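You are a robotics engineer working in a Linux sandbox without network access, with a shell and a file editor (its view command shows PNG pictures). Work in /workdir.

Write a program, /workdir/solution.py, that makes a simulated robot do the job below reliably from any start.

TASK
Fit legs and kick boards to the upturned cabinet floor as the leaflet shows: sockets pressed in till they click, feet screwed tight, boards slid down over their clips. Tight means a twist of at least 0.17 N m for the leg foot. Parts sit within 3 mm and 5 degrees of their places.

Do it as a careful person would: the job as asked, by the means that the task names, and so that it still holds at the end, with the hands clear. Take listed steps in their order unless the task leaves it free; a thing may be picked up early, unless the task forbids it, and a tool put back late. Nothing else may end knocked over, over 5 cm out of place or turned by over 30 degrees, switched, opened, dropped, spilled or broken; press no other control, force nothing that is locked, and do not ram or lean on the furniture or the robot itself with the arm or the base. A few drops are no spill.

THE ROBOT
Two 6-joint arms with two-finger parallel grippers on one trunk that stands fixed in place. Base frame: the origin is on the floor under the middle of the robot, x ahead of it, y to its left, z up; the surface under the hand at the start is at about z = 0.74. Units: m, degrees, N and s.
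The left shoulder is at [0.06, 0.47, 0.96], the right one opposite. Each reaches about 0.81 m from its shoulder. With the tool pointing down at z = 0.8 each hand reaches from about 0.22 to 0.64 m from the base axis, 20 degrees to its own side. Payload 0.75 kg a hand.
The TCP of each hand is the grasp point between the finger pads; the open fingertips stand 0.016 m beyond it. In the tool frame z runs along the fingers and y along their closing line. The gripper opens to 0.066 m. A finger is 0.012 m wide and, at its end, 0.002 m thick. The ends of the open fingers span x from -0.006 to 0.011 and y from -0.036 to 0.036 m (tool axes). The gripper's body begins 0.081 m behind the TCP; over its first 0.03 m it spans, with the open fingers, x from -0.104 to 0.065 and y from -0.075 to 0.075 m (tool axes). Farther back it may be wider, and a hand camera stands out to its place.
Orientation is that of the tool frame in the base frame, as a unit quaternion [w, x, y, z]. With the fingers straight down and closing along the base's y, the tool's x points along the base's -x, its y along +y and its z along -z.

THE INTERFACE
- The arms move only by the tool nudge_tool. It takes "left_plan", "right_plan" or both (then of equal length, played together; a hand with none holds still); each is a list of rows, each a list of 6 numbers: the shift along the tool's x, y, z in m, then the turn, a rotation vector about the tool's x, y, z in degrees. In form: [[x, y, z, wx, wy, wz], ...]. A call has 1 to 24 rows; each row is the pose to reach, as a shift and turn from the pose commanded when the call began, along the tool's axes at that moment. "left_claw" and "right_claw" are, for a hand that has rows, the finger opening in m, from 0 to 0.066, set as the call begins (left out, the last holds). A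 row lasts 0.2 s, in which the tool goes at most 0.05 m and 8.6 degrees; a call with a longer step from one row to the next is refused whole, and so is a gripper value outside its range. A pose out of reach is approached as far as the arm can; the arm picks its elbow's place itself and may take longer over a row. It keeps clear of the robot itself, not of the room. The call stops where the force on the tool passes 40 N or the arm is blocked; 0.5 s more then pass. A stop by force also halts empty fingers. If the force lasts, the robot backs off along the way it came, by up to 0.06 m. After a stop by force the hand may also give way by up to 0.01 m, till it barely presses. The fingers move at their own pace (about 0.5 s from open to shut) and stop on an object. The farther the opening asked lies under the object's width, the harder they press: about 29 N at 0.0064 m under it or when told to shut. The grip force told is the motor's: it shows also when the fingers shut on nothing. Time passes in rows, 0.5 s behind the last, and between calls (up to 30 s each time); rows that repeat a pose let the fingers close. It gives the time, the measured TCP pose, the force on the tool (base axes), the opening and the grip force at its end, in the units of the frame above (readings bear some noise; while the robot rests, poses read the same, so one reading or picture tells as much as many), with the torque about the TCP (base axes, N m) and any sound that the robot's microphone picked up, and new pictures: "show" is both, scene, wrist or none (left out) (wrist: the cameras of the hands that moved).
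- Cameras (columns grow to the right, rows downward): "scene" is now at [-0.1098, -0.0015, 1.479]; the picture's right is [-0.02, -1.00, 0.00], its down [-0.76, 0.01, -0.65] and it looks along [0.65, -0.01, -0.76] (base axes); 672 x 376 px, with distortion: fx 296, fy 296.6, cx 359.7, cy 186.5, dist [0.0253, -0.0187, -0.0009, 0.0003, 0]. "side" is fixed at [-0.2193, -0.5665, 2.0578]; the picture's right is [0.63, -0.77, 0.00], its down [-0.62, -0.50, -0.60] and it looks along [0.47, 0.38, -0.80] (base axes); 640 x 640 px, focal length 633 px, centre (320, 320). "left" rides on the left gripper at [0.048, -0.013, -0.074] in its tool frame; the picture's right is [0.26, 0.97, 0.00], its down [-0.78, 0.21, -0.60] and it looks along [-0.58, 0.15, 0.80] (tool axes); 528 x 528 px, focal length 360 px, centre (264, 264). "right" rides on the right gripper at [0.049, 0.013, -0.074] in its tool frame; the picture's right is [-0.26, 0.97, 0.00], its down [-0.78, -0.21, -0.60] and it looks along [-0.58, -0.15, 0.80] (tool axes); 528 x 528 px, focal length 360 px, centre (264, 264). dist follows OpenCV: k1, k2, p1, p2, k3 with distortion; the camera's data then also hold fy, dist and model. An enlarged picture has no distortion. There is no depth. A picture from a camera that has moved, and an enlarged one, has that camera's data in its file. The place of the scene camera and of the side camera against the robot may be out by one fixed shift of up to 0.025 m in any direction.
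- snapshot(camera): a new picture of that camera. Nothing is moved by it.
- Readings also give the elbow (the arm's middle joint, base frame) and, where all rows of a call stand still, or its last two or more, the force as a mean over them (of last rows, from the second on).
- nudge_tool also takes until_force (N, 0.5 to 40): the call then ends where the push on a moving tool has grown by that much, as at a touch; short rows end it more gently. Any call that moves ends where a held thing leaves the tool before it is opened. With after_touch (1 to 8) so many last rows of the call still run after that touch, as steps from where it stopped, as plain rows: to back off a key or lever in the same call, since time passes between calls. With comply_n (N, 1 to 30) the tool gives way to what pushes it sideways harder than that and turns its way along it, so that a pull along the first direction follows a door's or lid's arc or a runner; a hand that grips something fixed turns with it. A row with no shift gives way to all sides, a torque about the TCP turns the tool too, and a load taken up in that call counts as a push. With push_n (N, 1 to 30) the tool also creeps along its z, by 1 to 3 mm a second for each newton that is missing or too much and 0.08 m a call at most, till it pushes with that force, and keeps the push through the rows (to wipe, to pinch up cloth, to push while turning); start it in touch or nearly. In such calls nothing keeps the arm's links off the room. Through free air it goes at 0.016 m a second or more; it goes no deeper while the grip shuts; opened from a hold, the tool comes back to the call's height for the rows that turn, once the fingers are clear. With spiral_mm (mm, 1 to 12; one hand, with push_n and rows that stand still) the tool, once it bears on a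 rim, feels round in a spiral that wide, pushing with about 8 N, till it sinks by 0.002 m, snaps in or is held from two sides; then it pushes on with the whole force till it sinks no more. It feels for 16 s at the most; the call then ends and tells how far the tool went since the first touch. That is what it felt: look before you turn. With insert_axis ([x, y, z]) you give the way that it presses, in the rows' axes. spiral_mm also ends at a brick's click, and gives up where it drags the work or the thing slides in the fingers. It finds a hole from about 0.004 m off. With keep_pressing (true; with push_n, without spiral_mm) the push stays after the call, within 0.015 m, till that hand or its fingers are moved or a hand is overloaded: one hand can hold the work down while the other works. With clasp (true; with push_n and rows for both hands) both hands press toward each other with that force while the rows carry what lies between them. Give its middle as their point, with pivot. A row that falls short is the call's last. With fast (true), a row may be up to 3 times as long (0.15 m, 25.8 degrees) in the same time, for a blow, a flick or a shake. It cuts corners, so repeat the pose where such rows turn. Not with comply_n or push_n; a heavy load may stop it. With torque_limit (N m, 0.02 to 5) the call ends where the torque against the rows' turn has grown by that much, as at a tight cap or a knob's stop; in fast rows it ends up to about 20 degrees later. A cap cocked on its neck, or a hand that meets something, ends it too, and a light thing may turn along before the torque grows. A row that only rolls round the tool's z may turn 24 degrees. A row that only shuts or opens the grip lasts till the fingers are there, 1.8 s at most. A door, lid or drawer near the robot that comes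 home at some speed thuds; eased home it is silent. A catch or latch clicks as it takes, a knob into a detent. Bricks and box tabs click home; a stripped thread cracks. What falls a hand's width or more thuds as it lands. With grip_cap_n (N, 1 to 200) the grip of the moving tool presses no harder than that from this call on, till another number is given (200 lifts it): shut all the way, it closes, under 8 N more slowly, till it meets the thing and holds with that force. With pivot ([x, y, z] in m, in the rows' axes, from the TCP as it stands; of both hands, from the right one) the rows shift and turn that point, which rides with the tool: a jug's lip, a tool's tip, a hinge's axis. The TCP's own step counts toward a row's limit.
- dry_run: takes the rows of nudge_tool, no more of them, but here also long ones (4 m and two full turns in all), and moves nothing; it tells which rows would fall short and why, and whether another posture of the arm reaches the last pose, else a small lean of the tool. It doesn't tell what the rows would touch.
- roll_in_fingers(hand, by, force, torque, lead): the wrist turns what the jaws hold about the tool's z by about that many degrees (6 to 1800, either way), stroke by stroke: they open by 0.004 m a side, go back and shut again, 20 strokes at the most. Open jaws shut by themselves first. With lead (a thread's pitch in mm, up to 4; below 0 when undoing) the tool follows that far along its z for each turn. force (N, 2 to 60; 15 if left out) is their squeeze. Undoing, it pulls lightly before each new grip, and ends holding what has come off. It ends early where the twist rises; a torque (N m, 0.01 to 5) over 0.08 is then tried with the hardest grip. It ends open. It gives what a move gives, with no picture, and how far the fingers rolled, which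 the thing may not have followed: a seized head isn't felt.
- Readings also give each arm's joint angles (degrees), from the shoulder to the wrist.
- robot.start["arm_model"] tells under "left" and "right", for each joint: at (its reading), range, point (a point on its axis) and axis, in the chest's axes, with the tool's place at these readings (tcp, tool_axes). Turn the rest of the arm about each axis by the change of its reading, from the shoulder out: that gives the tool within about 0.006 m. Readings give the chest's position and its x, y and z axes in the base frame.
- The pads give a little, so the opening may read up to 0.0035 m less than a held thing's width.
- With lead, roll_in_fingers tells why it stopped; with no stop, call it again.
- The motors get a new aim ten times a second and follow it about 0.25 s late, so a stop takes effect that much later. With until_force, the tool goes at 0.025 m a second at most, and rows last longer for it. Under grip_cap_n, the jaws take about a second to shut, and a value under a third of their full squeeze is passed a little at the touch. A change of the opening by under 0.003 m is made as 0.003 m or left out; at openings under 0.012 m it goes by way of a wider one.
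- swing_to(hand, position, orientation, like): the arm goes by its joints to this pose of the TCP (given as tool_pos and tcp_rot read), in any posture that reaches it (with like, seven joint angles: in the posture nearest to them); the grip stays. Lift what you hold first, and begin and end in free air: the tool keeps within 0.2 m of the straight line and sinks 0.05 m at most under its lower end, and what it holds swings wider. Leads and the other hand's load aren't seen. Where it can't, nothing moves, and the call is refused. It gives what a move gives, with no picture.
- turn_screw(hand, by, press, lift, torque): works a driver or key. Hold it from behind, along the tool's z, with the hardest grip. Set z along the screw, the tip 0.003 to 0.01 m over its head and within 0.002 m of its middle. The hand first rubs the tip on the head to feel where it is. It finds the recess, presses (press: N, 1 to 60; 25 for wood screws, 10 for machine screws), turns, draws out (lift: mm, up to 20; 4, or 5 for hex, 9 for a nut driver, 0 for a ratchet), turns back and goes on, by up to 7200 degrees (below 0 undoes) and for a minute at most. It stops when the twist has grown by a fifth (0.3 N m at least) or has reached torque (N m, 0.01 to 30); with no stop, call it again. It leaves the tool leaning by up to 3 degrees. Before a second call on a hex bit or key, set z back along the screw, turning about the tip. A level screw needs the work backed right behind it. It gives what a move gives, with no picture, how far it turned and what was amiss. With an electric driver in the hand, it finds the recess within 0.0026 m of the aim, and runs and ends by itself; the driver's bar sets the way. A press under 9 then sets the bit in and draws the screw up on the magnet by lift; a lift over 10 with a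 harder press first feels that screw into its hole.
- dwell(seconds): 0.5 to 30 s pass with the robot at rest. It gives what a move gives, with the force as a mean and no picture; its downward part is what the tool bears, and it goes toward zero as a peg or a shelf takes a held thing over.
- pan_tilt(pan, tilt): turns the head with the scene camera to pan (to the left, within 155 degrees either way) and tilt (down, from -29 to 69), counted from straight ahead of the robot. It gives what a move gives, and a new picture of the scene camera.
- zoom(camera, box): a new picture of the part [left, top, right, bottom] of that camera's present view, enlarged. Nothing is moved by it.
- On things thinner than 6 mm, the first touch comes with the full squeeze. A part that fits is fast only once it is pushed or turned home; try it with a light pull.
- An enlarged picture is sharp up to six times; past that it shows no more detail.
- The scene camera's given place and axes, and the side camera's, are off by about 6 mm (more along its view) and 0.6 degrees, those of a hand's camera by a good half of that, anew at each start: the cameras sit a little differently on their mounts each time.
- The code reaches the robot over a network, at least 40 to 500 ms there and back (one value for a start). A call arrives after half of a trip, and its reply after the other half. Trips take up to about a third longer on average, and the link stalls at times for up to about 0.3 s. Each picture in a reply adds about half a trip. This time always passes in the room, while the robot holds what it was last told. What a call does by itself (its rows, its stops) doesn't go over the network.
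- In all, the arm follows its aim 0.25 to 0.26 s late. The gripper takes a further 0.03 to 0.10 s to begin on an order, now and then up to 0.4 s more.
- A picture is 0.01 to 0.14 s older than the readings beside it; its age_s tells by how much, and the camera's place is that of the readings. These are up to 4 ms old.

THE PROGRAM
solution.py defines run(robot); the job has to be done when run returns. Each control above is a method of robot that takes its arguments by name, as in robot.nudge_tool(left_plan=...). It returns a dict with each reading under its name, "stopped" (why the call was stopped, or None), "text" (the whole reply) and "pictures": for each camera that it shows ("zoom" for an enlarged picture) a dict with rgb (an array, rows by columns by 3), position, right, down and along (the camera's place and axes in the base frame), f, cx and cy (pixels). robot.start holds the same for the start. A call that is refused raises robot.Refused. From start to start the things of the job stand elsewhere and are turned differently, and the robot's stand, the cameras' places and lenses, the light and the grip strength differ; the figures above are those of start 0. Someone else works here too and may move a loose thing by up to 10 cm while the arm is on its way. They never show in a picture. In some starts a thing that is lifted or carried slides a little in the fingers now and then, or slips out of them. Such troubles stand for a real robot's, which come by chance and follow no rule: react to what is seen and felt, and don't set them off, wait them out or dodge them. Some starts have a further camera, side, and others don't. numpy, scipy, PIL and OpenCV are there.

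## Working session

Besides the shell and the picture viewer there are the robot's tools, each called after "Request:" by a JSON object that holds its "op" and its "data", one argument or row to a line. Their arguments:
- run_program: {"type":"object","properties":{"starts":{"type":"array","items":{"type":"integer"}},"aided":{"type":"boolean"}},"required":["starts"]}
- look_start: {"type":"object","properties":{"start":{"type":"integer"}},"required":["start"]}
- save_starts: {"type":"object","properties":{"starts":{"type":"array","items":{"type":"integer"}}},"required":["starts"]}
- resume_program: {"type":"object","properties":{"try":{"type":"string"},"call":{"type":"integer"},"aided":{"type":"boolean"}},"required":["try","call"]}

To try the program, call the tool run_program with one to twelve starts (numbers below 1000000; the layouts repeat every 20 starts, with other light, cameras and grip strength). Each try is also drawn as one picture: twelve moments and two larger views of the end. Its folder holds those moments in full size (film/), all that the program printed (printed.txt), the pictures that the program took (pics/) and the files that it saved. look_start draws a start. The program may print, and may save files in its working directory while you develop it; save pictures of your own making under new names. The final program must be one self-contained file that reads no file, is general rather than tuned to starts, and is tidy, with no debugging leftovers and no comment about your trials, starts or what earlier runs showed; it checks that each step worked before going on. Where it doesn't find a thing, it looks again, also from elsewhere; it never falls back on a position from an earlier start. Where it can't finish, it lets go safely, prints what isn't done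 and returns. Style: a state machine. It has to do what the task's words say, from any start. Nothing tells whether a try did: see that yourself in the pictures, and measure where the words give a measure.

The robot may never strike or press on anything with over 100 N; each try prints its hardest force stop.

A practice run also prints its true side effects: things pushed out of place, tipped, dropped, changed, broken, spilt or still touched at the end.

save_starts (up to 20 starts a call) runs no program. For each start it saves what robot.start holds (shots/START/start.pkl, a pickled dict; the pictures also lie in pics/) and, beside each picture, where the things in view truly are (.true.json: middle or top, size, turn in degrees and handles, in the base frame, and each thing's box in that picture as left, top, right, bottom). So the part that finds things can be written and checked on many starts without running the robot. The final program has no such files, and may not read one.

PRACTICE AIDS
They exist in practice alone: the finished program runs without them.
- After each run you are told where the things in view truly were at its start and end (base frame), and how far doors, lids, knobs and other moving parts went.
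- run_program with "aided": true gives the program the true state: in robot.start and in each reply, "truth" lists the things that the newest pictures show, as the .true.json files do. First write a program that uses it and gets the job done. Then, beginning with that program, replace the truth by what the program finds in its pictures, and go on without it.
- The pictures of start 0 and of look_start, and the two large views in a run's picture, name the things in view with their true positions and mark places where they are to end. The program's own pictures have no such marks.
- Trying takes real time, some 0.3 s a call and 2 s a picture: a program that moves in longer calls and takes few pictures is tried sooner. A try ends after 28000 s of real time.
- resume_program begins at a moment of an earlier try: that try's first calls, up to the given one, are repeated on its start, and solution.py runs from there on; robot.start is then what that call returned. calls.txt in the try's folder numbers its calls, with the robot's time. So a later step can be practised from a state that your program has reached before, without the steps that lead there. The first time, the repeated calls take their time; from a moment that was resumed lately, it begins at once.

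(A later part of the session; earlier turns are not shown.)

```bash
cd /workdir; cat src/p4* src/p7*
```

```text
# ---------------------------------------------------------------- arms

UPPER_ARM = np.array([0.06, 0.0, 0.30])
FOREARM = 0.30
HAND_LENGTH = 0.1997
FLANGE = axis_turn(1, np.pi / 2)
JOINT_LOW = np.array([-170, -98, 19, -170, 7, -170]) * DEG
JOINT_HIGH = np.array([170, 69.3, 172, 170, 123, 170]) * DEG
SLACK = np.array([2, 2, 6, 2, 2, 2]) * DEG
OPEN = 0.066


def chain(shoulder, joints):
    """Tool poses, and each joint's point and axis, for joint angles (..., 6)."""
    joints = np.asarray(joints, float)
    links = (None, None, UPPER_ARM, np.array([FOREARM, 0, 0]), None, None)
    point = np.broadcast_to(shoulder, joints.shape[:-1] + (3,))
    frame, points, axes = np.eye(3), [], []
    for k, axis in enumerate((2, 1, 1, 0, 1, 0)):
        if links[k] is not None:
            point = point + frame @ links[k]
        frame = frame @ axis_turn(axis, joints[..., k] - (np.pi / 2 if k == 2 else 0))
        points.append(point)
        axes.append(frame[..., axis])
    tool = np.zeros(joints.shape[:-1] + (4, 4))
    tool[..., :3, :3] = frame @ FLANGE
    tool[..., :3, 3] = point + HAND_LENGTH * frame[..., 0]
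    tool[..., 3, 3] = 1
    return tool, np.stack(points, -2), np.stack(axes, -2)


def joints_for(shoulder, tool):
    """Elbow-up joint angles for tool poses (..., 4, 4); NaN where out of reach."""
    wrist = tool[..., :3, 3] - HAND_LENGTH * tool[..., :3, 2] - shoulder
    upper, crank = np.linalg.norm(UPPER_ARM), np.arctan2(UPPER_ARM[0], UPPER_ARM[2])
    cosine = ((wrist ** 2).sum(-1) - upper ** 2 - FOREARM ** 2) / (2 * upper * FOREARM)
    bend = np.arccos(np.where(abs(cosine) < 1, cosine, np.nan))
    waist = np.arctan2(wrist[..., 1], wrist[..., 0])
    lift = (np.arctan2(np.hypot(wrist[..., 0], wrist[..., 1]), wrist[..., 2]) - crank
            - np.arctan2(FOREARM * np.sin(bend), upper + FOREARM * cosine))
    forearm = axis_turn(2, waist) @ axis_turn(1, lift + bend + crank - np.pi / 2)
    rest = np.swapaxes(forearm, -1, -2) @ tool[..., :3, :3] @ FLANGE.T
    return np.stack([waist, lift, bend + crank,
                     np.arctan2(rest[..., 1, 0], -rest[..., 2, 0]),
                     np.arccos(np.clip(rest[..., 0, 0], -1, 1)),
                     np.arctan2(rest[..., 0, 1], rest[..., 0, 2])], -1)


class Arm:
    """One arm: calibrated kinematics, and control that makes up for sag and friction."""

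    STIFFNESS = np.array([200.0, 280.0, 235.0, 47.0, 125.0, 35.0])
    TOLERANCE = np.array([0.025, 0.03, 0.04, 0.07, 0.06, 0.12]) * DEG

    def __init__(self, robot, side):
        self.robot, self.side = robot, side
        self.sign = 1 if side == "left" else -1
        self.mirror = np.array([-self.sign, 1, 1, -self.sign, 1, -self.sign])
        start = robot.start
        self.shoulder = np.array(start["arm_model"][side]["point"][1]) + [0, 0, 0.96]
        self.offsets, self.base, self.heard = np.zeros(6), np.eye(4), ""
        self.read(start)
        self.given_mount = inverse(self.tool) @ camera_pose(start["pictures"][side])
        self.mount = self.given_mount
        self.lens, self.finger_margin = start["pictures"][side], 2.5 * MM
        self.aim = self.joints.copy()
        self.sense = np.zeros(6)
        self.rest = self.solve(shift(0.25, 0.55 * self.sign, 1.05) @ TOOL_DOWN)

    def read_tool(self, reply):
        return quaternion_pose(reply[self.side + "_tool_pos"], reply[self.side + "_tcp_rot"])

    def read(self, reply):
        """Take in a reply, merging its rounded readings into fine joint angles."""
        rough = np.delete(reply[self.side + "_joint angles"], 2) * DEG * self.mirror
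        tool, points, axes = chain(self.shoulder, rough)
        told = self.read_tool(reply)
        elbow_rate = np.cross(axes, points[2] - points).T * [1, 1, 0, 0, 0, 0]
        rates = np.r_[np.cross(axes, tool[:3, 3] - points).T, elbow_rate, axes.T, np.eye(6)]
        errors = np.r_[told[:3, 3] - tool[:3, 3], reply[self.side + "_elbow"] - points[2],
                       pose_step(told @ inverse(tool))[3:], np.zeros(6)]
        weights = np.repeat([7.0, 3.5, 1.0, 1.0, 1.0], 3)
        self.joints = rough + np.linalg.lstsq(rates * weights[:, None], errors * weights)[0]
        self.force = np.array(reply[self.side + "_ft_force"])
        self.moment = np.array(reply[self.side + "_moment"])
        self.opening = reply[self.side + "_finger_gap"]
        self.heard += reply.get("heard", "")

    def tool_at(self, joints):
        return self.base @ chain(self.shoulder, joints + self.offsets)[0]

    @property
    def tool(self):
        return self.tool_at(self.joints)

    def look(self, points=None, margin=10 * MM):
        """A picture from the hand's camera, whole or enlarged about these points."""
        if points is None:
            picture = self.robot.snapshot(camera=self.side)["pictures"][self.side]
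        else:
            box = self.view_from(self.tool, self.opening).box(points, margin)
            picture = self.robot.zoom(camera=self.side, box=box)["pictures"]["zoom"]
        joints = joints_for(self.shoulder, camera_pose(picture) @ inverse(self.given_mount))
        if abs(joints - self.joints).max() < 3 * DEG:
            self.joints = joints
        return self.view_from(self.tool, self.opening, picture)

    def view_from(self, tool, opening, picture=None):
        view = View(picture or self.lens, tool @ self.mount)
        view.screens = [(fingers(round(opening, 3)), tool, self.finger_margin)]
        return view

    def solve(self, tool, slack=0.0):
        """Joint readings that put the tool truly at these poses; NaN where none do."""
        joints = joints_for(self.shoulder, inverse(self.base) @ tool) - self.offsets
        within = ((joints > JOINT_LOW - slack) & (joints < JOINT_HIGH + slack)).all(-1, keepdims=True)
        return np.where(within, joints, np.nan)

    def gravity(self, joints):
        tool, points, axes = chain(self.shoulder, joints)
        masses = ((0.8, 0.3 * points[1] + 0.7 * points[2], 2), (0.7, (points[2] + points[3]) / 2, 3),
                  (0.9, points[3] + tool[:3, :3] @ [-0.015, 0, 0.09], 6))
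        torque = np.zeros(6)
        for mass, centre, count in masses:
            torque[:count] += (np.cross(centre - points, -9.81 * mass * UP) * axes).sum(1)[:count]
        return torque

    def edges(self, joints):
        """How far the aim must lead each joint to move it backward, and forward."""
        torque = self.gravity(joints)
        sag = -np.array([0, 0.16, 0.14, 0.65, 0.55, 0]) * torque
        friction = np.array([0.24, 0.14, 0.5, 0.18, 0.2, 0.3]) + [0, 0.08, 0, 0, 0, 0] * abs(torque)
        return np.array([sag - friction, sag + friction]) * DEG

    def lead(self, joints, sense):
        back, forth = self.edges(joints)
        return (back + forth) / 2 + sense * (forth - back) / 2

    def yield_to(self, joints, force, point, moment=(0, 0, 0)):
        """The extra aim that makes the hand exert this force at a point, and this moment."""
        _, points, axes = chain(self.shoulder, joints + self.offsets)
        return (np.cross(axes, point - points) @ force + axes @ moment) / self.STIFFNESS

    def swing(self, joints):
        """Go to these joints by the robot's own planner, which also resets the aim."""
        aim = joints + self.lead(joints, 0)
        tool = chain(self.shoulder, aim)[0]
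        reply = self.robot.swing_to(
            hand=self.side, position=tool[:3, 3].tolist(),
            orientation=np.roll(Rotation.from_matrix(tool[:3, :3]).as_quat(), 1).tolist(),
            like=np.insert(aim * self.mirror / DEG, 2, 0).tolist())
        self.aim, self.sense = aim, np.zeros(6)
        self.read(reply)

    def rows_to(self, aims, pace):
        """Split a path of joint aims into steps that a row can take."""
        rows, last = [], self.aim
        for aim in aims:
            for count in itertools.count(1):
                between = np.linspace(last, aim, count + 1)
                tools = chain(self.shoulder, between)[0]
                steps = pose_step(inverse(tools[:-1]) @ tools[1:])
                if np.linalg.norm(steps.reshape(-1, 2, 3) / [[0.046], [7.4 * DEG]], axis=2).max() < pace:
                    break
            rows += list(between[1:])
            last = aim
        return np.array(rows)

    def send(self, aims, claw=None, **options):
        """Play joint aims as rows of the tool's motion."""
        rows = self.rows_to(aims, 3 if options.get("fast") else 1)
        if claw is not None:
            options[self.side + "_claw"] = float(np.clip(claw, 0, OPEN))
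        while len(rows):
            steps = pose_step(inverse(chain(self.shoulder, self.aim)[0]) @ chain(self.shoulder, rows[:24])[0])
            steps[:, 3:] /= DEG
            count = np.argmax(np.r_[np.linalg.norm(steps[:, 3:], axis=1) > 100, True])
            reply = self.robot.nudge_tool(**{self.side + "_plan": steps[:count].tolist()}, **options)
            self.aim, rows = rows[count - 1], rows[count:]
            self.read(reply)
            if reply["stopped"]:
                self.aim = self.joints
                raise Trouble(f"the {self.side} arm was {reply['stopped']}")

    def follow(self, path, claw=None, extra=0.0):
        """Run along a path of joint readings, leading each joint the way it moves."""
        aims, last = [], self.joints
        for joints in path:
            moving = abs(joints - last) > self.TOLERANCE
            self.sense = np.where(moving, np.sign(joints - last), self.sense)
            last = np.where(moving, joints, last)
            aims.append(joints + self.lead(joints, self.sense) + extra)
        self.send(aims, claw)

    def line(self, goal, step=8 * MM, start=None):
        """Joint readings along a straight line of the tool."""
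        start = self.tool if start is None else start
        distance, angle = gap(start, goal)
        count = int(max(distance / step, angle / (step * 3))) + 1
        path = self.solve(np.array([blend(start, goal, (k + 1) / count) for k in range(count)]), SLACK)
        if np.isnan(path).any():
            raise Trouble(f"the {self.side} arm cannot reach that far")
        return path
# ---------------------------------------------------------------- planning

PAD = np.array([2.5, 0.0, 8.0]) * MM
HOVER = 0.05
NEVER = 1e3
HOPELESS = 100.0
SKEWS = (-12, 12, -22, 22, -32, 32)
REGRIP = 4.0
SWEEP_STEP = 5
X, Y = np.eye(3)[:2]

# Where a kind can be pinched: point and width in millimetres, closing line, and extra cost.
# Only the pinches that cost less than 1 are good enough for fitting.
PINCHES = {
    SOCKETS: [((0, 0, 30.5), 40.6, Y, 0), ((11, 0, 32), 40.6, Y, 1.2), ((-11, 0, 32), 40.6, Y, 1.2), ((0, 0, 13.5), 53.4, Y, 2)],
    POSTS: [((0, 0, 58), 29.4, Y, 0), ((0, 0, 70), 29.4, Y, 0.5), ((0, 0, 40), 29.4, Y, 1), ((0, 0, 18), 29.4, Y, 1.2),
            ((6, 0, 73), 29.4, Y, 1.5), ((-6, 0, 73), 29.4, Y, 1.5)],
    CLIPS: [((0, 0, 10.5), 37.4, Y, 0), ((8, 0, 10.5), 53.3, X, 0.7), ((11, 0, 9), 37.4, Y, 1.2), ((-11, 0, 9), 37.4, Y, 1.2)],
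    FEET: [((0, 0, 32), 48.2, Y, 0), ((0, 0, 12), 20, Y, 2)],
    TRIMS: [((3.3, 9.6, 85), 27.8, X, 0), ((9.6, 3.3, 85), 27.8, Y, 0), ((3.3, 9.6, 60), 27.8, X, 1), ((9.6, 3.3, 60), 27.8, Y, 1)],
    **{kind: [((0, -8, 70), 16, Y, 0), ((0, -8, 78), 16, Y, 0.4), ((-25, -8, 72), 16, Y, 1.5), ((25, -8, 72), 16, Y, 1.5),
              ((0, -8, 20), 16, Y, 2)] + [((rail, y, z), 26.8, X, 3) for y in (7.5, 9) for z in (45, 60)]
       for kind, rail in zip(BOARDS, (-70, 57.5))}}

# Where the shut fingertips push a part down, in millimetres.
CROWNS = {SOCKETS: (17.7, 0, 40), POSTS: (12, 12, 80), CLIPS: (27, 0, 11), TRIMS: (-1.5, -1.5, 90),
          **{kind: (0, -8, 90) for kind in BOARDS}}
FINGERTIP = np.array([2.5, 0.0, 16.0]) * MM


def skin(corners, spacing):
    """Points spread over a convex solid's surface."""
    shares = np.random.default_rng(0).dirichlet([0.4] * 3, 300)
    points = np.concatenate([corners, *(shares @ corners[face] for face in ConvexHull(corners).simplices)])
    return points[np.unique(points // spacing, axis=0, return_index=True)[1]]


@functools.cache
def hand_skin(sign):
    """Points on a shut hand, and the way each moves as it opens."""
    parts = [(skin(corners, spacing * MM), side) for side in (-1, 1) for corners, spacing in zip(finger(side, 0), (6, 15))]
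    parts += [(skin(corners, 19 * MM), 0) for corners in hand_body(sign)]
    return np.concatenate([points for points, _ in parts]), np.concatenate([np.full(len(points), side) for points, side in parts])


def hand_points(sign, tools, openings):
    points, sides = hand_skin(sign)
    points = points + np.multiply.outer(np.multiply.outer(np.broadcast_to(openings, len(tools)), sides / 2), Y)
    return apply(tools, points)


def tilt_of(tools):
    return np.arccos(np.clip(-tools[..., 2, 2], -1, 1)) / DEG


def backed(tools, distance):
    """Tool poses drawn back, half upward and half along the fingers."""
    out = np.array(tools)
    out[..., :3, 3] += distance * unit(UP - tools[..., :3, 2])
    return out


@functools.cache
def grips_of(kind):
    """The tool's poses in a part's frame, with the width and the cost of each grip."""
    both_ways = not any(np.allclose(twin, turn("z", 180)) for twin in kind.twins)
    rows = [(pose(np.array(point) * MM) @ turn("z", 90 * line[0] + flip) @ turn("y", angle) @ TOOL_DOWN @ pose(-PAD), width * MM, cost)
            for point, width, line, cost in PINCHES[kind] for flip in (0, 180)[:1 + both_ways]
            for angle in np.r_[-70:71:5, 80:281:10]]
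    tools, widths, costs = map(np.array, zip(*rows))
    gaps = kind.shape.distance(hand_points(1, tools, widths + 2 * MM)) - np.where(hand_skin(1)[1], 0, 5 * MM)
    free = gaps.min(1) > 0
    return tools[free], widths[free], costs[free]


def opening_for(width):
    return np.minimum(width + 14 * MM, OPEN)


def strain(arm, tools):
    """How awkward these tool poses are for an arm."""
    joints = arm.solve(tools) / DEG
    near_limits = np.stack([(joints[..., 1] - 58) / 7, (40 - joints[..., 2]) / 13, (24 - joints[..., 4]) / 10,
                            (joints[..., 4] - 108) / 10, (abs(joints[..., 3]) - 100) / 50, (abs(joints[..., 5]) - 145) / 20])
    cost = (np.maximum(near_limits, 0) ** 2).sum(0) + (tilt_of(tools) / 45) ** 2 + (joints[..., 5] / 250) ** 2
    return np.nan_to_num(cost, nan=NEVER)


def clearance(world, points, ignore=(), mates=(), most=20 * MM):
    """For each set of points (sets, points, 3), its least distance from the bench and the things on it."""
    gaps = np.minimum(points[..., 2].min(1) - BENCH_Z + 5 * MM, most)
    things = [(thing, thing.corners) for thing in world.things if thing not in ignore]
    for tall in (False, True):
        group = [(thing, corners) for thing, corners in things if (thing.kind is CARDS) == tall]
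        owners, which = np.nonzero(points[..., 2] < max([corners[:, 2].max() for _, corners in group], default=0) + most)
        low = points[owners, which]
        for thing, corners in group:
            near = np.flatnonzero(abs(low[:, 1] - thing.middle[1]) < np.ptp(corners[:, 1]) / 2 + 2 * most)
            near = near[((low[near] > corners.min(0) - most) & (low[near] < corners.max(0) + most)).all(1)]
            np.minimum.at(gaps, owners[near], thing.distance(low[near]) + 6 * MM * (thing in mates))
    return gaps


def arm_clearance(world, arm, tools, openings, ignore=(), mates=(), most=20 * MM):
    """The same for a hand and its forearm."""
    gaps = []
    for k in range(0, len(tools), 1000):
        some = tools[k:k + 1000]
        links = chain(arm.shoulder, np.nan_to_num(arm.solve(some)))[1]
        forearm = links[:, 3:4] + (links[:, 2:3] - links[:, 3:4]) * np.linspace(0, 0.7, 12)[:, None] - 0.04 * UP
        hand = hand_points(arm.sign, some, np.broadcast_to(openings, len(tools))[k:k + 1000])
        hand[:, hand_skin(arm.sign)[1] == 0, 2] -= 5 * MM
        gaps.append(clearance(world, np.concatenate([hand, forearm], 1), ignore, mates, most))
    return np.concatenate(gaps or [[]])


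def reach_costs(world, arm, stations, openings, ignore=(), mates=()):
    """The cost of working at the first of these tool poses and passing through the others."""
    costs = strain(arm, stations[0])
    openings = np.broadcast_to(openings, costs.shape)
    for tools in stations[1:]:
        fine = costs < NEVER
        costs[fine] = np.maximum(costs[fine], strain(arm, tools[fine]))
    gaps = np.full(len(costs), 20 * MM)
    for tools in stations:
        fine = (costs < NEVER) & (gaps > 2 * MM)
        gaps[fine] = np.minimum(gaps[fine], arm_clearance(world, arm, tools[fine], openings[fine], ignore, mates))
    return np.where(gaps > 2 * MM, costs + (np.maximum(11 * MM - gaps, 0) / (4.5 * MM)) ** 2, NEVER)


def around(point, tilts, angles, tip):
    """Tool poses that bring a point of the tool to a point, leaning and turned by these angles."""
    return np.array([pose(point) @ turn("z", angle) @ turn("y", tilt) @ TOOL_DOWN @ pose(-tip) for tilt in tilts for angle in angles])


def wheel_of(frame):
    return apply(frame, 32 * MM * UP[None])[0]


def free_turn(world, arm, tools, foot):
    """For each pose in a sequence, through how many of the next ones the open hand can go on."""
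    fine = reach_costs(world, arm, [tools, raised(tools, -foot.seat.short)], OPEN, [foot]) - (tilt_of(tools) / 45) ** 2 < 2.2
    fine[1:] &= abs(np.diff(np.nan_to_num(arm.solve(tools)), axis=0)).max(1) < 25 * DEG
    stops = np.r_[np.flatnonzero(~fine), len(tools)]
    return stops[np.searchsorted(stops, np.arange(len(tools)))] - np.arange(len(tools))


def best_sweep(world, arms, foot):
    """The arm with the longest clockwise sweep about a foot's wheel, and the sweep's poses about the origin."""
    wheel, options = pose(wheel_of(world.home(foot.seat)) + foot.seat.short * UP), []
    for arm, tilt in itertools.product(arms, range(-60, 61, 5)):
        tools = around((0, 0, 0), [tilt], np.arange(360, -360, -SWEEP_STEP), PAD - 3 * MM * UP)
        runs = free_turn(world, arm, wheel @ tools, foot)
        options.append((runs.max() * (1 - abs(tilt) / 150), arm, tools[runs.argmax():][:runs.max()]))
    _, arm, sweep = max(options, key=lambda option: option[0])
    if len(sweep) < 4:
        raise Trouble("no hand can turn the foot")
    return arm, sweep


def best_push(world, arms, thing):
    """The arm and the tool's pose that best set the shut fingertips on top of a part."""
    crown = apply(thing.frame, np.array([CROWNS[thing.kind]]) * MM)[0]
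    tools = around(crown, range(-60, 61, 10), range(0, 360, 15), FINGERTIP)
    stations = [tools, raised(tools, world.home(thing.seat)[2, 3] - thing.frame[2, 3]), raised(tools, 0.03)]
    mates = [other for other in world.things if other.seat]
    costs = np.array([reach_costs(world, arm, stations, 0, [thing], mates) for arm in arms])
    if costs.min() >= NEVER:
        raise Trouble(f"no hand can push the {thing.kind.name} down")
    which, where = np.unravel_index(costs.argmin(), costs.shape)
    return arms[which], tools[where]


def best_lookout(world, arms, thing):
    """The arm and the posture that best hold the open hand's camera over a thing."""
    tools = around(np.r_[thing.middle[:2], thing.corners[:, 2].max() + 0.03], range(-50, 51, 10), range(0, 360, 30), FINGERTIP)
    costs = np.array([reach_costs(world, arm, [tools], OPEN) for arm in arms])
    which, where = np.unravel_index(costs.argmin(), costs.shape)
    return arms[which], arms[which].solve(tools[where])


@dataclass
class Pick:
    """A way to take a thing up: the tool's pose in the thing's frame before the fingers shut, and after."""
    cost: float
    thing: Thing
    arm: Arm
    approach: np.ndarray
    grip: np.ndarray
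    index: int
    width: float
    opening: float


class Routes:
    """The cheapest ways to bring parts of one kind to a seat, if need be by setting them down in between."""

    def __init__(self, world, arms, seat):
        self.world, self.arms, self.seat, self.kind = world, arms, seat, seat.kind
        self.grips, self.widths, self.extra = grips_of(self.kind)
        self.twins = np.array(self.kind.twins)
        self.spots = self.onward = None

    def values(self):
        """For each arm and grip, the cost of the rest of the way."""
        values, exact = np.full((len(self.arms), len(self.grips)), NEVER), self.extra < 1
        for row, arm in zip(values, self.arms):
            row[exact] = self.fitting_costs(arm, self.grips[exact], self.widths[exact], self.world.loose(self.kind)).min(0)
        return values

    def fitting_costs(self, arm, grips, widths, ignore):
        """For each twin of the seat and each grip, the cost of fitting the part."""
        world, home = self.world, self.world.home(self.seat)
        tools = (home @ self.twins[:, None] @ grips).reshape(-1, 4, 4)
        low, high = raised(tools, self.seat.short), raised(tools, self.seat.depth + 0.015)
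        mates = [thing for thing in world.touching(Thing(self.kind, home)) if thing.seat] + [world.panel]
        costs = reach_costs(world, arm, [low, high, raised(low, 0.015), raised(low, 0.035)],
                            np.tile(widths + 8 * MM, len(self.twins)), ignore, mates)
        costs = 1.5 * costs + world.mishaps(arm, low)
        return np.where(tilt_of(tools) < 68, costs, NEVER).reshape(len(self.twins), -1)

    def table_costs(self, arm, frames, grips, openings, ignore, mates=(), thorough=True):
        """For parts that rest in these poses, the cost of each twin of each grip."""
        tools = frames[:, None, None] @ self.twins[:, None] @ grips
        costs, steep = np.full(tools.shape[:3], NEVER), tilt_of(tools) < 76
        tools, openings = tools[steep], np.broadcast_to(openings, steep.shape)[steep]
        stations = [tools] + [backed(tools, 0.3 * HOVER), backed(tools, HOVER), raised(tools, 0.03)] * thorough
        costs[steep] = reach_costs(self.world, arm, stations, openings, ignore, [self.world.panel, *mates])
        costs[steep] += self.world.mishaps(arm, tools)
        return costs

    def free_spots(self, rests, ignore, use_floor, count=36):
        """Poses in which a part can be set down with room around it."""
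        world = self.world
        ticks = [np.arange(low + 0.03, high - 0.03, 0.012) for low, high in world.bench.T]
        places = np.stack(np.meshgrid(*ticks, [BENCH_Z]), -1).reshape(-1, 3)
        places = places[world.panel.covers(places, -0.028) & use_floor | ~world.panel.covers(places, 0.03)]
        places += UP * world.support(self.kind, places)[:, None]
        room = np.minimum.reduce([thing.distance(places + 0.01 * UP) for thing in world.things[1:] if thing not in ignore])
        merit = np.minimum(room, 0.08) - 0.2 * np.linalg.norm(places[:, :2] - (0.32, 0), axis=1)
        merit[(room < 0.032) | (places[:, 0] > 0.62)] = -np.inf
        spots = []
        while count and merit.max() > -np.inf:
            place, count = places[merit.argmax()], count - 1
            merit[np.linalg.norm(places - place, axis=1) < 0.05] = -np.inf
            spots += [pose(place) @ turn("z", angle) @ rest for rest in rests
                      for angle in np.arange(0, self.kind.span(rest) - 8, 15)]
        spots = np.reshape(spots, (-1, 4, 4))
        points = apply(spots, self.kind.skin)
        sound = ((points[..., :2] > world.bench[0]) & (points[..., :2] < world.bench[1])).all((1, 2))
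        sound &= world.panel.covers(points).all(1) | ~world.panel.covers(points, 8 * MM).any(1)
        points[..., 2] += 0.015
        return spots[sound & (clearance(world, points, (*ignore, world.panel)) > 0.014)]

    def add_detours(self, things, use_floor=True):
        """Work out, backward from the seat, what it costs to go on from each free spot."""
        rests = self.kind.rests[:1] if self.kind.upright(things[0].frame) else self.kind.rests
        ignore = things if len(things) == 1 else ()
        self.spots = self.free_spots(rests, ignore, use_floor)
        usual = np.flatnonzero((self.extra < 1) | (len(rests) > 1))
        costs = np.array([self.table_costs(arm, self.spots, self.grips[usual], opening_for(self.widths[usual]), ignore,
                                           thorough=False).min(1) for arm in self.arms]) + self.extra[usual]
        for _ in range(3):
            self.onward = np.minimum(REGRIP + (0.5 * costs + self.values[:, None, usual]).min((0, 2)), NEVER / 5)
            self.values[:, usual] = np.minimum(self.values[:, usual], (0.5 * costs + self.onward[:, None]).min(1, initial=NEVER))

    def set_down(self, arm, grip, width, thing):
        """The cost of going on by way of a free spot, and the part's pose there."""
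        if self.spots is None:
            self.add_detours([thing])
        costs = self.table_costs(arm, self.spots, grip[None], min(width + 10 * MM, OPEN), [thing])[..., 0]
        costs = 0.5 * costs + self.onward[:, None]
        if not costs.size or costs.min() > NEVER / 2:
            return NEVER, None
        spot, twin = np.unravel_index(costs.argmin(), costs.shape)
        return costs.min(), self.spots[spot] @ self.twins[twin]

    def picks(self, things, skews=(0,)):
        """The ways to take these things up; a skewed grip lets the part turn in the closing fingers."""
        for thing, skew, arm in itertools.product(things, skews, self.arms):
            frame = spun(thing.frame, thing.middle, turn("z", skew))
            widths = self.widths * (1 + 0.7 * abs(np.sin(skew * DEG)))
            mates = [other for other in self.world.touching(thing) if other.seat]
            for openings, tight in ((opening_for(widths), 0), (np.minimum(widths + 8 * MM, OPEN), 1)):
                costs = self.table_costs(arm, frame[None], self.grips, openings, [thing], mates)[0]
                for k in np.flatnonzero((costs.min(0) < NEVER) & (openings - widths > 6 * MM)):
                    grip = self.twins[costs[:, k].argmin()] @ self.grips[k]
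                    cost = costs[:, k].min() + self.extra[k] + tight + (skew / 13) ** 2
                    yield Pick(cost, thing, arm, inverse(thing.frame) @ frame @ grip, grip, k, self.widths[k], openings[k])

    def ease(self, thing):
        return min((pick.cost for pick in self.picks([thing])), default=NEVER)

    def best_pick(self, things):
        """The first move of the cheapest way for any of these things, with the whole way's cost."""
        picks = list(self.picks(things))
        ways = [(pick.cost + self.values[self.arms.index(pick.arm), pick.index], pick) for pick in picks]
        cost, best = min(ways, key=lambda way: way[0], default=(NEVER, None))
        for upright in (True, False):
            group = [thing for thing in things if self.kind.upright(thing.frame) == upright]
            if group and cost > (REGRIP + 3 if upright or len(group) == len(things) else HOPELESS):
                self.add_detours(group)
                cost, best = self.best_detour([pick for pick in picks if pick.thing in group], cost, best)
                if cost > 2 * REGRIP + 3:
                    cost, best = self.best_detour(self.picks(group, SKEWS), cost, best)
        return cost, best

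    def best_detour(self, picks, cost=NEVER, best=None):
        """The cheapest of these picks by way of a free spot, if it beats the best so far."""
        for pick in sorted(picks, key=lambda pick: pick.cost)[:60]:
            if pick.cost + self.onward.min(initial=NEVER) < cost:
                whole = pick.cost + self.set_down(pick.arm, pick.grip, pick.width, pick.thing)[0]
                if whole < cost:
                    cost, best = whole, pick
        return cost, best
```

```bash
cd /workdir; cat src/p3*; cat dev_rec.py build.py; cat ev.sh rg.sh
```

```text
# ---------------------------------------------------------------- pictures

def camera_pose(picture):
    return pose(picture["position"], Rotation.from_matrix(
        np.array([picture["right"], picture["down"], picture["along"]]).T).as_matrix())


class View:
    """A picture without distortion, and the true pose of its camera."""

    def __init__(self, picture, frame):
        self.rgb, self.frame, self.focal = picture["rgb"], frame, picture["f"]
        self.centre = np.array([picture["cx"], picture["cy"]]) - 0.5
        self.size = np.array(self.rgb.shape[1::-1])
        self.screens, self.grains = [], {}

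    def shades(self):
        return np.log(cv2.GaussianBlur(self.rgb.astype(np.float32), (0, 0), 0.7) + 14)

    def grain(self, shrink):
        """The doubled direction of the edges in a shrunk picture, weighted by their clearness."""
        if shrink not in self.grains:
            small = cv2.resize(self.shades, None, fx=1 / shrink, fy=1 / shrink, interpolation=cv2.INTER_AREA)
            dx, dy = (cv2.Scharr(small, -1, *way) / 32 for way in ((1, 0), (0, 1)))
            xx, xy, yy = (dx * dx).sum(2), (dx * dy).sum(2), (dy * dy).sum(2)
            self.grains[shrink] = cv2.GaussianBlur(np.dstack([xx - yy, 2 * xy]) / (xx + yy + 0.1 ** 2)[..., None], (0, 0), 0.7)
        return self.grains[shrink]

    def sample(self, image, pixels):
        flat = pixels.reshape(-1, pixels.shape[-2], 2).astype(np.float32)
        values = cv2.remap(image, flat, None, cv2.INTER_LINEAR, borderMode=cv2.BORDER_REPLICATE)
        return values.reshape(pixels.shape[:-1] + (-1,))

    def clear(self, points, others=()):
        """Which points are in the picture, and hidden neither by the hand nor by other things."""
        seen = self.shows(self.pixels(points))
        for hulls, frame, margin in [*self.screens, *others]:
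            back = inverse(frame)
            seen[seen] = ~hulls.hides(apply(back, points[seen]), apply(back, self.eye[None])[0], margin)
        return seen

    @property
    def eye(self):
        return self.frame[:3, 3]

    def pixels(self, points):
        local = (points - self.eye) @ self.frame[:3, :3]
        return self.focal * local[..., :2] / np.maximum(local[..., 2:], 1e-3) + self.centre

    def shows(self, pixels, margin=2):
        return ((pixels > margin) & (pixels < self.size - 1 - margin)).all(-1)

    def rays(self, pixels):
        flat = (pixels - self.centre) / self.focal
        return np.concatenate([flat, np.ones_like(flat[..., :1])], -1) @ self.frame[:3, :3].T

    @property
    def matrix(self):
        """Takes a ray in the base's axes to its pixel."""
        return np.array([[self.focal, 0, self.centre[0]], [0, self.focal, self.centre[1]], [0, 0, 1]]) @ self.frame[:3, :3].T

    def box(self, points, margin):
        """The part of the picture to enlarge so as to take in these points."""
        pixels = np.clip(self.pixels(points), 0, self.size)
        spans = np.ptp(pixels, axis=0) + 2 * margin * self.focal / np.linalg.norm(np.mean(points, 0) - self.eye)
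        half = np.clip((spans / self.size).max(), 1 / 6, 1) * self.size / 2
        middle = np.clip((pixels.min(0) + pixels.max(0)) / 2, half, self.size - half)
        return np.r_[middle - half, middle + half].round().astype(int).tolist()

    def on_level(self, pixels, height):
        rays = self.rays(pixels)
        return self.eye + rays * (height - self.eye[2]) / rays[..., 2:]


def dark_spots(view):
    """Centres of small dark spots on light wood."""
    grey = cv2.GaussianBlur(view.rgb[..., 0].astype(np.float32), (0, 0), 0.6)
    ground = cv2.morphologyEx(grey, cv2.MORPH_CLOSE, np.ones((25, 25), np.uint8))
    count, labels, stats, _ = cv2.connectedComponentsWithStats((grey < 0.68 * ground).astype(np.uint8))
    spots = []
    for label in range(1, count):
        x, y, w, h, area = stats[label]
        if not (8 <= area <= 500 and area > 0.55 * w * h
                and view.shows(np.array([[x, y], [x + w, y + h]]), 4).all()):
            continue
        window = np.s_[y - 4:y + h + 4, x - 4:x + w + 4]
        spot = (labels[window] == label).astype(np.uint8)
        near = cv2.dilate(spot, np.ones((5, 5), np.uint8)) > 0
        ring = (cv2.dilate(spot, np.ones((9, 9), np.uint8)) > 0) & ~near
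        level = np.median(grey[window][ring])
        weights = np.clip((0.95 * level - grey[window]) / (0.45 * level), 0, 1) * near
        if grey[window][ring].min() > 0.85 * level and weights.sum() > 3:
            spots.append((np.mgrid[window] * weights).sum((1, 2))[::-1] / weights.sum())
    return np.reshape(spots, (-1, 2))


def find_holes(view, least=11):
    """The camera's pose in the floor's frame, from the floor's sixteen holes; else None."""
    spots = dark_spots(view)
    if len(spots) < least:
        return None
    seen = view.on_level(spots, FLOOR_Z)[:, :2]
    pattern = HOLES[:, :2] @ axis_turn(2, np.arange(-21, 22, 3) * DEG)[:, :2, :2]
    guesses = (pattern[:, None] - pattern[:, :, None])[:, :, None] + seen[:, None]
    guesses = guesses.reshape(-1, len(HOLES), 2)
    misses = np.linalg.norm(guesses[:, :, None] - seen, axis=-1).min(2)
    for guess in guesses[np.argsort(np.minimum(misses, 14 * MM).sum(1))[:12]]:
        for limit in (13 * MM, 8 * MM, 5 * MM):
            distances = np.linalg.norm(guess[:, None] - seen, axis=-1)
            nearest, hit = distances.argmin(1), distances.min(1) < limit
            plane = np.c_[HOLES[:, :2], np.ones(len(HOLES))]
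            guess = plane @ np.linalg.lstsq(plane[hit], seen[nearest[hit]])[0]
        if len(set(nearest[hit])) < least:
            continue
        flat = (spots[nearest[hit]] - view.centre) / view.focal
        _, spin, place = cv2.solvePnP(HOLES[hit], flat, np.eye(3), None, flags=cv2.SOLVEPNP_IPPE)
        spin, place = cv2.solvePnPRefineLM(HOLES[hit], flat, np.eye(3), None, spin, place)
        floor = step_pose(np.r_[place.ravel(), spin.ravel()])
        local = apply(floor, HOLES[hit])
        if abs(local[:, :2] / local[:, 2:] - flat).max() * view.focal < 0.6:
            return inverse(floor)
    return None


class Trace:
    """A shape's edges in one view, each with the steps of colour that lie across it."""

    def __init__(self, view, shape, frame, reach, others=()):
        index, points, sideways, trust = shape.outline(apply(inverse(frame), view.eye[None])[0])
        seen = view.clear(apply(frame, points), others)
        self.view, self.index, self.points, self.trust = view, index[seen], points[seen], trust[seen]
        self.sight = seen.sum() / max(1, len(seen))
        if not seen.any():
            return
        world = apply(frame, self.points)
        self.pixels = view.pixels(world)
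        ways = unit(view.pixels(world + MM * shape.tangents[self.index] @ frame[:3, :3].T) - self.pixels)
        self.normals = ways[:, ::-1] * [1, -1]
        across = ((view.pixels(world + MM * sideways[seen] @ frame[:3, :3].T) - self.pixels) * self.normals).sum(1)
        self.normals *= np.where(across < 0, -1, 1)[:, None]
        self.scale = view.focal / np.median((world - view.eye) @ view.frame[:3, 2])
        steps = np.arange(-round(reach * self.scale) - 3, round(reach * self.scale) + 4)
        line = self.pixels[:, None] + steps[:, None] * self.normals[:, None]
        spread = max(1.0, 0.5 * MM * self.scale)
        profile = np.mean([view.sample(view.shades, line + k * spread * ways[:, None]) for k in (-1, 0, 1)], 0)
        slope = np.linalg.norm(profile[:, 2:] - profile[:, :-2], axis=-1) / 2
        before, here, after = slope[:, :-2], slope[:, 1:-1], slope[:, 2:]
        self.places = steps[2:-2] + np.clip((after - before) / np.maximum(4 * here - 2 * (before + after), 1e-6), -1, 1)
        self.strengths = (here > before) * (here >= after) * here ** 2 / (here ** 2 + 0.06 ** 2)

    def misses(self, frame):
        return ((self.view.pixels(apply(frame, self.points)) - self.pixels) * self.normals).sum(1)

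    def pull(self, frame, blur):
        """For each edge point, the way in metres to the likeliest step, and its weight."""
        gaps = self.places - self.misses(frame)[:, None]
        likely = self.strengths * np.exp(-0.5 * (gaps / max(blur * self.scale, 0.7)) ** 2)
        best = np.arange(len(gaps)), likely.argmax(1)
        return gaps[best] / self.scale, likely[best]


def edge_scores(view, shape, frame, shifts, coarse=MM, others=(), most=160):
    """How well the picture's edges suit a shape moved by each of these shifts."""
    index, points, _, trust = shape.outline(apply(inverse(frame), view.eye[None])[0])
    points = apply(frame, points)
    chosen = np.flatnonzero(view.clear(points, others))
    chosen = chosen[::len(chosen) // most + 1]
    if len(chosen) < 10:
        return np.zeros(len(shifts))
    points, trust = points[chosen], trust[chosen]
    ways = unit(view.pixels(points + MM * shape.tangents[index[chosen]] @ frame[:3, :3].T) - view.pixels(points))
    wanted = -np.c_[ways[:, 0] ** 2 - ways[:, 1] ** 2, 2 * ways.prod(1)] * trust[:, None] / trust.sum()
    shrink = max(1, round(coarse * view.focal / np.linalg.norm(points.mean(0) - view.eye)))
    local, moves = ((points - view.eye) @ view.frame[:3, :3]).astype(np.float32), shifts @ view.frame[:3, :3]
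    local = local + moves.astype(np.float32)[:, None]
    pixels = local[..., :2] / local[..., 2:] * np.float32(view.focal / shrink) + np.float32((view.centre + 0.5) / shrink - 0.5)
    return view.sample(view.grain(shrink), pixels).reshape(len(shifts), -1) @ wanted.ravel()


def disc(radius, step):
    """Level shifts on a grid within a radius."""
    ticks = np.arange(-(radius // step), radius // step + 1) * step
    shifts = np.array([[x, y, 0] for x in ticks for y in ticks])
    return shifts[np.linalg.norm(shifts, axis=1) <= radius]


def spun(frame, centre, spin):
    """A pose turned about a point by a turn given in the base's axes."""
    return pose(centre) @ spin @ pose(-centre) @ frame


def likely_poses(shape, view, frames, shifts, others=(), step=1.2 * MM):
    """Distinct poses from among these, each moved by each shift, the best suited first."""
    scores = np.array([edge_scores(view, shape, frame, shifts, step, others) for frame in frames])
    corners = apply(np.array(frames), shape.corners[::1 + len(shape.corners) // 8])
    while scores.max() > -np.inf:
        which, where = np.unravel_index(scores.argmax(), scores.shape)
        yield pose(shifts[where]) @ frames[which]
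        moves = (corners - corners[which])[:, None] + (shifts - shifts[where])[:, None]
        scores[(moves ** 2).sum(-1).max(-1) < (3 * step) ** 2] = -np.inf


def turned(shape, frame, angles, axis=UP):
    """A pose turned about the shape's middle by each of these angles in degrees."""
    centre = apply(frame, shape.middle[None])[0]
    return [spun(frame, centre, step_pose(np.r_[0, 0, 0, axis * angle * DEG])) for angle in angles]


def search_shape(shape, frame, view, radius, angles=(0,), others=(), step=1.2 * MM):
    """The best suited pose among level shifts and turns of a first guess."""
    return next(likely_poses(shape, view, turned(shape, frame, angles), disc(radius, step), others, step))


LEVEL = (0, 1, 5)
UPRIGHT = (0, 1, 2, 5)
FREE = (0, 1, 2, 3, 4, 5)


def fit_shape(shape, frame, view, free=LEVEL, blurs=(1.5, 0.8, 0.5, 0.3), others=(), slack=(5 * MM, 6 * DEG)):
    """Move a shape onto its edges in a view; give its pose and the share of edges found."""
    basis = np.eye(6)[list(free)]
    middle = pose(apply(frame, shape.middle[None])[0])
    stiffness = np.diag((0.3 * MM / (basis @ np.repeat(slack, 3))) ** 2)
    values, start, share = np.zeros(len(basis)), inverse(middle) @ frame, 0.0

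    def moved(values):
        return middle @ step_pose(values @ basis) @ start

    for blur in np.array(blurs) * MM:
        trace = Trace(view, shape, moved(values), 2.5 * blur, others)
        if len(trace.index) < 6:
            return frame, 0.0
        rates = np.array([trace.misses(moved(values + 1e-5 * step)) for step in np.eye(len(basis))]).T / (1e-5 * trace.scale)
        for _ in range(4):
            gaps, weights = trace.pull(moved(values), blur)
            weighted = rates.T * weights * trace.trust
            values = values + np.linalg.solve(weighted @ rates + stiffness, weighted @ gaps - stiffness @ values)
        share = np.average(weights, weights=trace.trust)
    return moved(values), share


def locate(shape, view, frames, shifts, free, others=(), tries=3, **options):
    """Fit a shape from its likeliest poses; give the best pose and its share of edges."""
    guesses = itertools.islice(likely_poses(shape, view, frames, shifts, others), tries)
    return max((fit_shape(shape, guess, view, free, others=others, **options) for guess in guesses), key=lambda fit: fit[1])


def fit_leaning(shape, frame, view, others=()):
    """Fit a shape that may lean, with its lowest corner kept at its height."""
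    free = fit_shape(shape, frame, view, FREE, (2, 1.5, 1, 0.5), others)[0]
    drop = apply(frame, shape.corners)[:, 2].min() - apply(free, shape.corners)[:, 2].min()
    ray = free[:3, 3] - view.eye
    return fit_shape(shape, pose(ray * drop / ray[2]) @ free, view, others=others)
import resource as _rs, pickle as _pk, time as _tm, traceback as _tb, base64 as _b64, sys as _sys, builtins as _bi
np.set_printoptions(precision=2, suppress=True, linewidth=170)
KINDS = {k.name: k for k in PARTS + (STRIPS, RACKS, PANELS, CARDS)}
SHAPES = {id(k.shape): k.name for k in KINDS.values()}
RESUME = None
R = None
class Recorder:
    def __init__(s, robot, first=0):
        global R; R = s
        s._r = robot; s.start = robot.start; s.Refused = robot.Refused; s.log = []; s.n = first; s.t0 = _tm.time(); s.out = open('o.txt', 'w'); s.hands = []; s.time = 0; s.spent = 0; s.fits = []; s.stroke = None
    def __getattr__(s, name):
        f = getattr(s._r, name)
        def call(**k):
            t = _tm.time(); r = f(**k); s.n += 1; s.time = r.get('time_s', s.time); s.spent += _tm.time() - t
            s.log.append(dict(n=s.n, name=name, args=k, reply={a: b for a, b in r.items() if a not in ('pictures', 'text')}, aims=[h.aim for h in s.hands]))
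            if r.get('heard') or r.get('stopped'): s.say('   !!', name, r.get('heard'), r.get('stopped'))
            return r
        return call
    def say(s, *a):
        _bi.print(f'[{s.n}]', *a, file=s.out, flush=True)
    def save(s, **more):
        _pk.dump(dict(log=s.log, **more), open('log.pkl', 'wb'))
def mmdeg(T): return pose_step(T) * np.repeat([1e3, 1 / DEG], 3)
def base_diff(a, b): return np.r_[(b[:3, 3] - a[:3, 3]) * 1e3, pose_step(b @ inverse(a))[3:] / DEG]
def extra(r): return [l for l in r['text'].split('\n') if not l.startswith(('left_', 'right_', 'chest', 'head', 'time', 'left joints', 'right joints'))]
def pack_things(things): return [(t.kind.name, t.frame, SEATS.index(t.seat) if t.seat else None, t.score, t.fast) for t in things]
def unpack_things(rows): return [Thing(KINDS[n], f, None if s is None else SEATS[s], *more[:2]) for n, f, s, *more in rows]
def pack(job):
    w = job.world
    hands = [dict({k: v for k, v in h.__dict__.items() if k not in ('robot', 'world', 'load', 'lens')}, load=w.things.index(h.load) if h.load in w.things else None,
                  lens={k: v for k, v in h.lens.items() if k != 'rgb'}) for h in job.hands]
    v = job.head.whole
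    return dict(n=R.n, hands=hands, things=pack_things(w.things), bench=w.bench, head=(job.head.correction, v.frame, v.focal, v.centre),
                seat=SEATS.index(job.routes.seat) if job.routes else None, counts=(job.setbacks, job.fetches, job.searches))
def unpack(d, robot):
    real = Hand.__init__; Hand.__init__ = lambda *a: None
    job = Job(robot); Hand.__init__ = real
    things = unpack_things(d['things']); w = job.world = World(things[0].frame); w.things += things[1:]; w.bench = d['bench']
    for h, s in zip(job.hands, d['hands']):
        h.parked = False
        h.__dict__.update(s); h.robot, h.world, h.load = robot, w, None if s['load'] is None else w.things[s['load']]
        if not h.load: h.hold, h.nose = np.eye(4), PAD
        h.lens = dict(h.lens, rgb=np.zeros((528, 528, 3), np.uint8))
    job.head = Head.__new__(Head); c, f, focal, centre = d['head']; job.head.robot, job.head.correction = robot, c
    job.head.whole = View(dict(rgb=np.zeros((376, 672, 3), np.uint8), f=focal, cx=centre[0] + .5, cy=centre[1] + .5), f)
    job.routes = None if d['seat'] is None else Routes(w, job.hands, SEATS[d['seat']])
    job.setbacks, job.fetches, job.searches = d.get('counts', (0, 0, 0))
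    return job
def pack_view(v):
    return dict(png=cv2.imencode('.png', v.rgb)[1], frame=v.frame, f=v.focal, cx=v.centre[0] + .5, cy=v.centre[1] + .5, **getattr(v, 'meta', {}))
def wrap(owner, name, before=None, after=None):
    real = getattr(owner, name, None)
    if real is None: return
    def call(*a, **k):
        if before: before(*a, **k)
        r = real(*a, **k)
        if after: after(r, *a, **k)
        return r
    setattr(owner, name, call)
def instrument():
    real_locate, real_fit, count = locate, fit_shape, itertools.count()
    R.pending = []
    def record(who, shape, start, r, free, view, others):
        R.pending.append(dict(who=who, kind=SHAPES[id(shape)], start=start, found=r[0], share=r[1], free=free, view=view, others=[(SHAPES[id(s)], f, m) for s, f, m in others]))
    def loc(shape, view, frames, shifts, free, others=(), *a, **k):
        r = real_locate(shape, view, frames, shifts, free, others, *a, **k)
        record(_sys._getframe(1).f_code.co_name, shape, frames[len(frames) // 2], r, free, view, others); return r
    def fit(shape, frame, view, free=LEVEL, blurs=(1.5, 0.8, 0.5, 0.3), others=(), *a, **k):
        r = real_fit(shape, frame, view, free, blurs, others, *a, **k)
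        if _sys._getframe(1).f_code.co_name == 'find_floor': R.floor_share = r[1]
        return r
    globals()['locate'], globals()['fit_shape'] = loc, fit
    def said(*a):
        if a and str(a[0]).startswith('Setback') and not isinstance(_sys.exc_info()[1], Trouble): R.say(_tb.format_exc())
        shares(); R.say('>>>', *a); _bi.print(*a) if not str(a[0]).startswith('Setback') else None
    globals()['print'] = said
    def shares(final=None):
        if not R.pending: return ''
        best = max(R.pending, key=lambda d: d['share'])
        if final is not None: best = min(R.pending, key=lambda d: np.abs(d['found'] - final).sum())
        R.pending = []
        _pk.dump(dict({k: v for k, v in best.items() if k != 'view'}, views=[pack_view(best['view'])]), open(f'f{R.n:04d}_{next(count)}.pkl', 'wb'))
        return f"{best['share']:.2f}"
    def meta(v, h, *a, **k): v.meta = dict(tool=h.tool, gap=h.opening)
    wrap(Arm, 'look', after=meta)
    def keep_overview(v, *a, **k): _pk.dump(pack_view(v), open(f'ov{R.n:04d}.pkl', 'wb'))
    wrap(Head, 'overview', after=keep_overview)
    def state(job, *a, **k): _pk.dump(pack(job), open(f's{R.n:04d}.pkl', 'wb'))
    def chosen(r, job):
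        p = job.pick; clock = f't={R.time:.0f} real={_tm.time() - R.t0:.0f}/{R.spent:.0f} mem={_rs.getrusage(0).ru_maxrss >> 10}'; R.save(last=pack(job))
        if r == job.fetch: R.say(f'== {p.thing.kind.name} #{SEATS.index(job.routes.seat)} {p.arm.side} at', (p.thing.middle * 1e3).round(), f'tilt {tilt_of(p.thing.frame @ p.approach):.0f} cost {p.cost:.1f}', clock)
        else: R.say('==', r.__name__, clock)
    wrap(Job, 'choose', state, chosen); wrap(Job, 'deliver', state)
    def seen0(h, t): R.was = t.frame
    wrap(Hand, 'sight', seen0, lambda r, h, t: R.say('  seen', base_diff(R.was, t.frame).round(1), shares(t.frame)))
    def hold0(h, *a, **k): R.was = h.hold
    wrap(Hand, 'measure_load', hold0, lambda r, h, *a, **k: R.say('  in hand', base_diff(R.was, h.hold), f'gap {h.opening * 1e3:.1f}', shares(h.load.frame)))
    wrap(Hand, 'measure_guide', None, lambda r, h, g, m: R.say('  guide', g.kind.name, ((apply(r, m[None])[0] - m) * 1e3).round(1), (pose_step(r)[3:] / DEG).round(1), shares()))
    wrap(Hand, 'gauge', None, lambda r, h, t, *a: R.say(f'  gauge {t.kind.name} {r * 1e3:.1f}', shares()))
    wrap(Hand, 'turn_wheel', None, lambda r, h, tools, sq: R.say(f'  wheel n={len(tools)} sq={sq} twist {r:.2f}', (h.offset(tools[0]) * np.repeat([1e3, 1 / DEG], 3)).round(1)))
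    wrap(Hand, 'screw', lambda h, f, sweep: R.say(f'  screw #{SEATS.index(f.seat)} {h.side} sweep {len(sweep) * SWEEP_STEP} tilt {tilt_of(sweep[0]):.0f}'))
    wrap(Hand, 'tamp', lambda h, t, tool: (setattr(R, 'entry', tool), R.say(f'  tamp #{SEATS.index(t.seat)} {h.side} tilt {tilt_of(tool):.0f}')))
    wrap(Hand, 'set_down', lambda h, f: (setattr(R, 'entry', None), R.say('  set down at', (f[:3, 3] * 1e3).round())))
    wrap(Hand, 'take', lambda *a: setattr(R, 'entry', None))
    def seat1(r, h, seat, twin): e = R.entry = r[0]; t = e @ inverse(h.hold); R.say('  entry', base_diff(raised(h.world.floor @ seat.frame @ twin, seat.depth), e)[[0, 1, 2, 5]], f'tilt {tilt_of(t):.0f}', (h.solve(t) / DEG).round())
    wrap(Hand, 'probe', lambda h, e, reach: setattr(R, 'entry', e)); wrap(Hand, 'thread_rails', lambda *a: setattr(R, 'entry', None), lambda e, *a: setattr(R, 'entry', e))
    wrap(Hand, 'survey_seat', after=seat1)
    def stroke0(h, tool, heights, way=-1, force=0.0, *a, **k): R.stroke = (R.entry if getattr(R, 'entry', None) is not None else tool, heights[-1], force if h.load or force else -1)
    wrap(Hand, 'stroke', stroke0)
    def sent(r, h, *a, **k):
        if R.stroke:
            tool, height, force = R.stroke
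            R.say(f'    to {height * 1e3:.1f} F{force:.0f}:' if force >= 0 else '    free', (h.offset(tool) * np.repeat([1e3, 1 / DEG], 3)).round(1), h.force.round())
        R.stroke = None
    wrap(Arm, 'send', after=sent)
    wrap(Hand, 'park', lambda h: setattr(R, 'entry', None) if not h.parked else None)
    def rev0(f): R.was = list(f.world.things)
    wrap(Finder, 'review', rev0, lambda r, f: r and R.say('  GONE', [(t.kind.name, (t.middle[:2] * 1e3).round().tolist(), round(t.score, 2)) for t in R.was if t not in f.world.things]))
    wrap(Finder, 'complete', rev0, lambda r, f: R.say('  NEW', [(t.kind.name[:6], *(t.middle[:2] * 1e3).round().astype(int).tolist(), round(float(t.score), 2), 'up' if t.kind.upright(t.frame) else 'LYING') for t in f.world.things if t not in R.was and (len(R.was) > 1 or t.score < .5)], 'missing', [k.name for k in PARTS if f.world.missing(k)]))
    wrap(World, 'move_floor', lambda w, f: R.say('  floor', base_diff(w.floor, f)[[0, 1, 5]], f'{R.floor_share:.2f}'))
def begin(robot):
    d = _pk.loads(_b64.b64decode(RESUME)) if RESUME else None
    robot = Recorder(robot, d['n'] if d else 0); instrument()
    job = unpack(d, robot) if d else Job(robot); robot.hands = job.hands
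    return robot, job
def resume_state(job):
    hand = next((h for h in job.hands if h.load), None)
    if not hand: return job.choose
    grip = inverse(hand.hold); r = job.routes
    k = np.abs(r.twins[:, None] @ r.grips - grip).sum((2, 3)).min(0).argmin()
    job.pick = Pick(0, hand.load, hand, grip, grip, k, hand.width, hand.width + .01)
    return job.deliver
def main(robot, job):
    job.run(resume_state(job) if RESUME else job.calibrate)
def run(robot):
    robot, job = begin(robot)
    try: main(robot, job)
    except Exception: robot.say(_tb.format_exc()); _bi.print(_tb.format_exc()[-300:])
    robot.say(f'END t={robot.time:.0f} real={_tm.time() - robot.t0:.0f}/{robot.spent:.0f}'); robot.save(last=pack(job) if job.world else None)
"""python3 build.py                     -> solution.py (final)
   python3 build.py dev [exp.py] [runs/X/sNNNN.pkl] -> with recorder, extra files, a state to resume from
   python3 build.py lib                 -> lib.py (for offline work)"""
import base64, glob, sys
text = '\n\n'.join(open(f).read().strip('\n') + '\n' for f in sorted(glob.glob('/workdir/src/p*.py')))
dev = '\n\n' + open('/workdir/dev_rec.py').read()
open('/workdir/lib.py', 'w').write(text + dev)
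if sys.argv[1:] != ['lib']:
    if sys.argv[1:]:
        text += dev
    for f in sys.argv[2:]:
        text += '\n\n' + (open(f).read() if f.endswith('.py') else f'RESUME = {base64.b64encode(open(f, "rb").read())!r}\n')
    compile(text, 'solution.py', 'exec')
    open('/workdir/solution.py', 'w').write(text)
#!/bin/bash
# ev.sh RUN [from] [to]: main events
awk -F'[][]' -v a=${2:-0} -v b=${3:-99999} '$2>=a && $2<=b' runs/$1/o.txt | grep "^\[[0-9]*\] ==\|>>>\|GONE\|NEW\|!! .*stopped\|thud\|pop\|crack\|set down" | sed 's/ real=[0-9/]*//; s/ mem=[0-9]*//; s/; the commanded pose.*//; s/>>> Setback://' | cut -c1-130
#!/bin/bash
# rg.sh RUN from to: full log
awk -F'[][]' -v a=$2 -v b=$3 '$2>=a && $2<=b' runs/$1/o.txt | grep -v "free\|floor \[.*\] 0\.[0-9]*$" | sed 's/ real=[0-9/]*//; s/; the commanded pose.*//; s/  */ /g' | cut -c1-130
```

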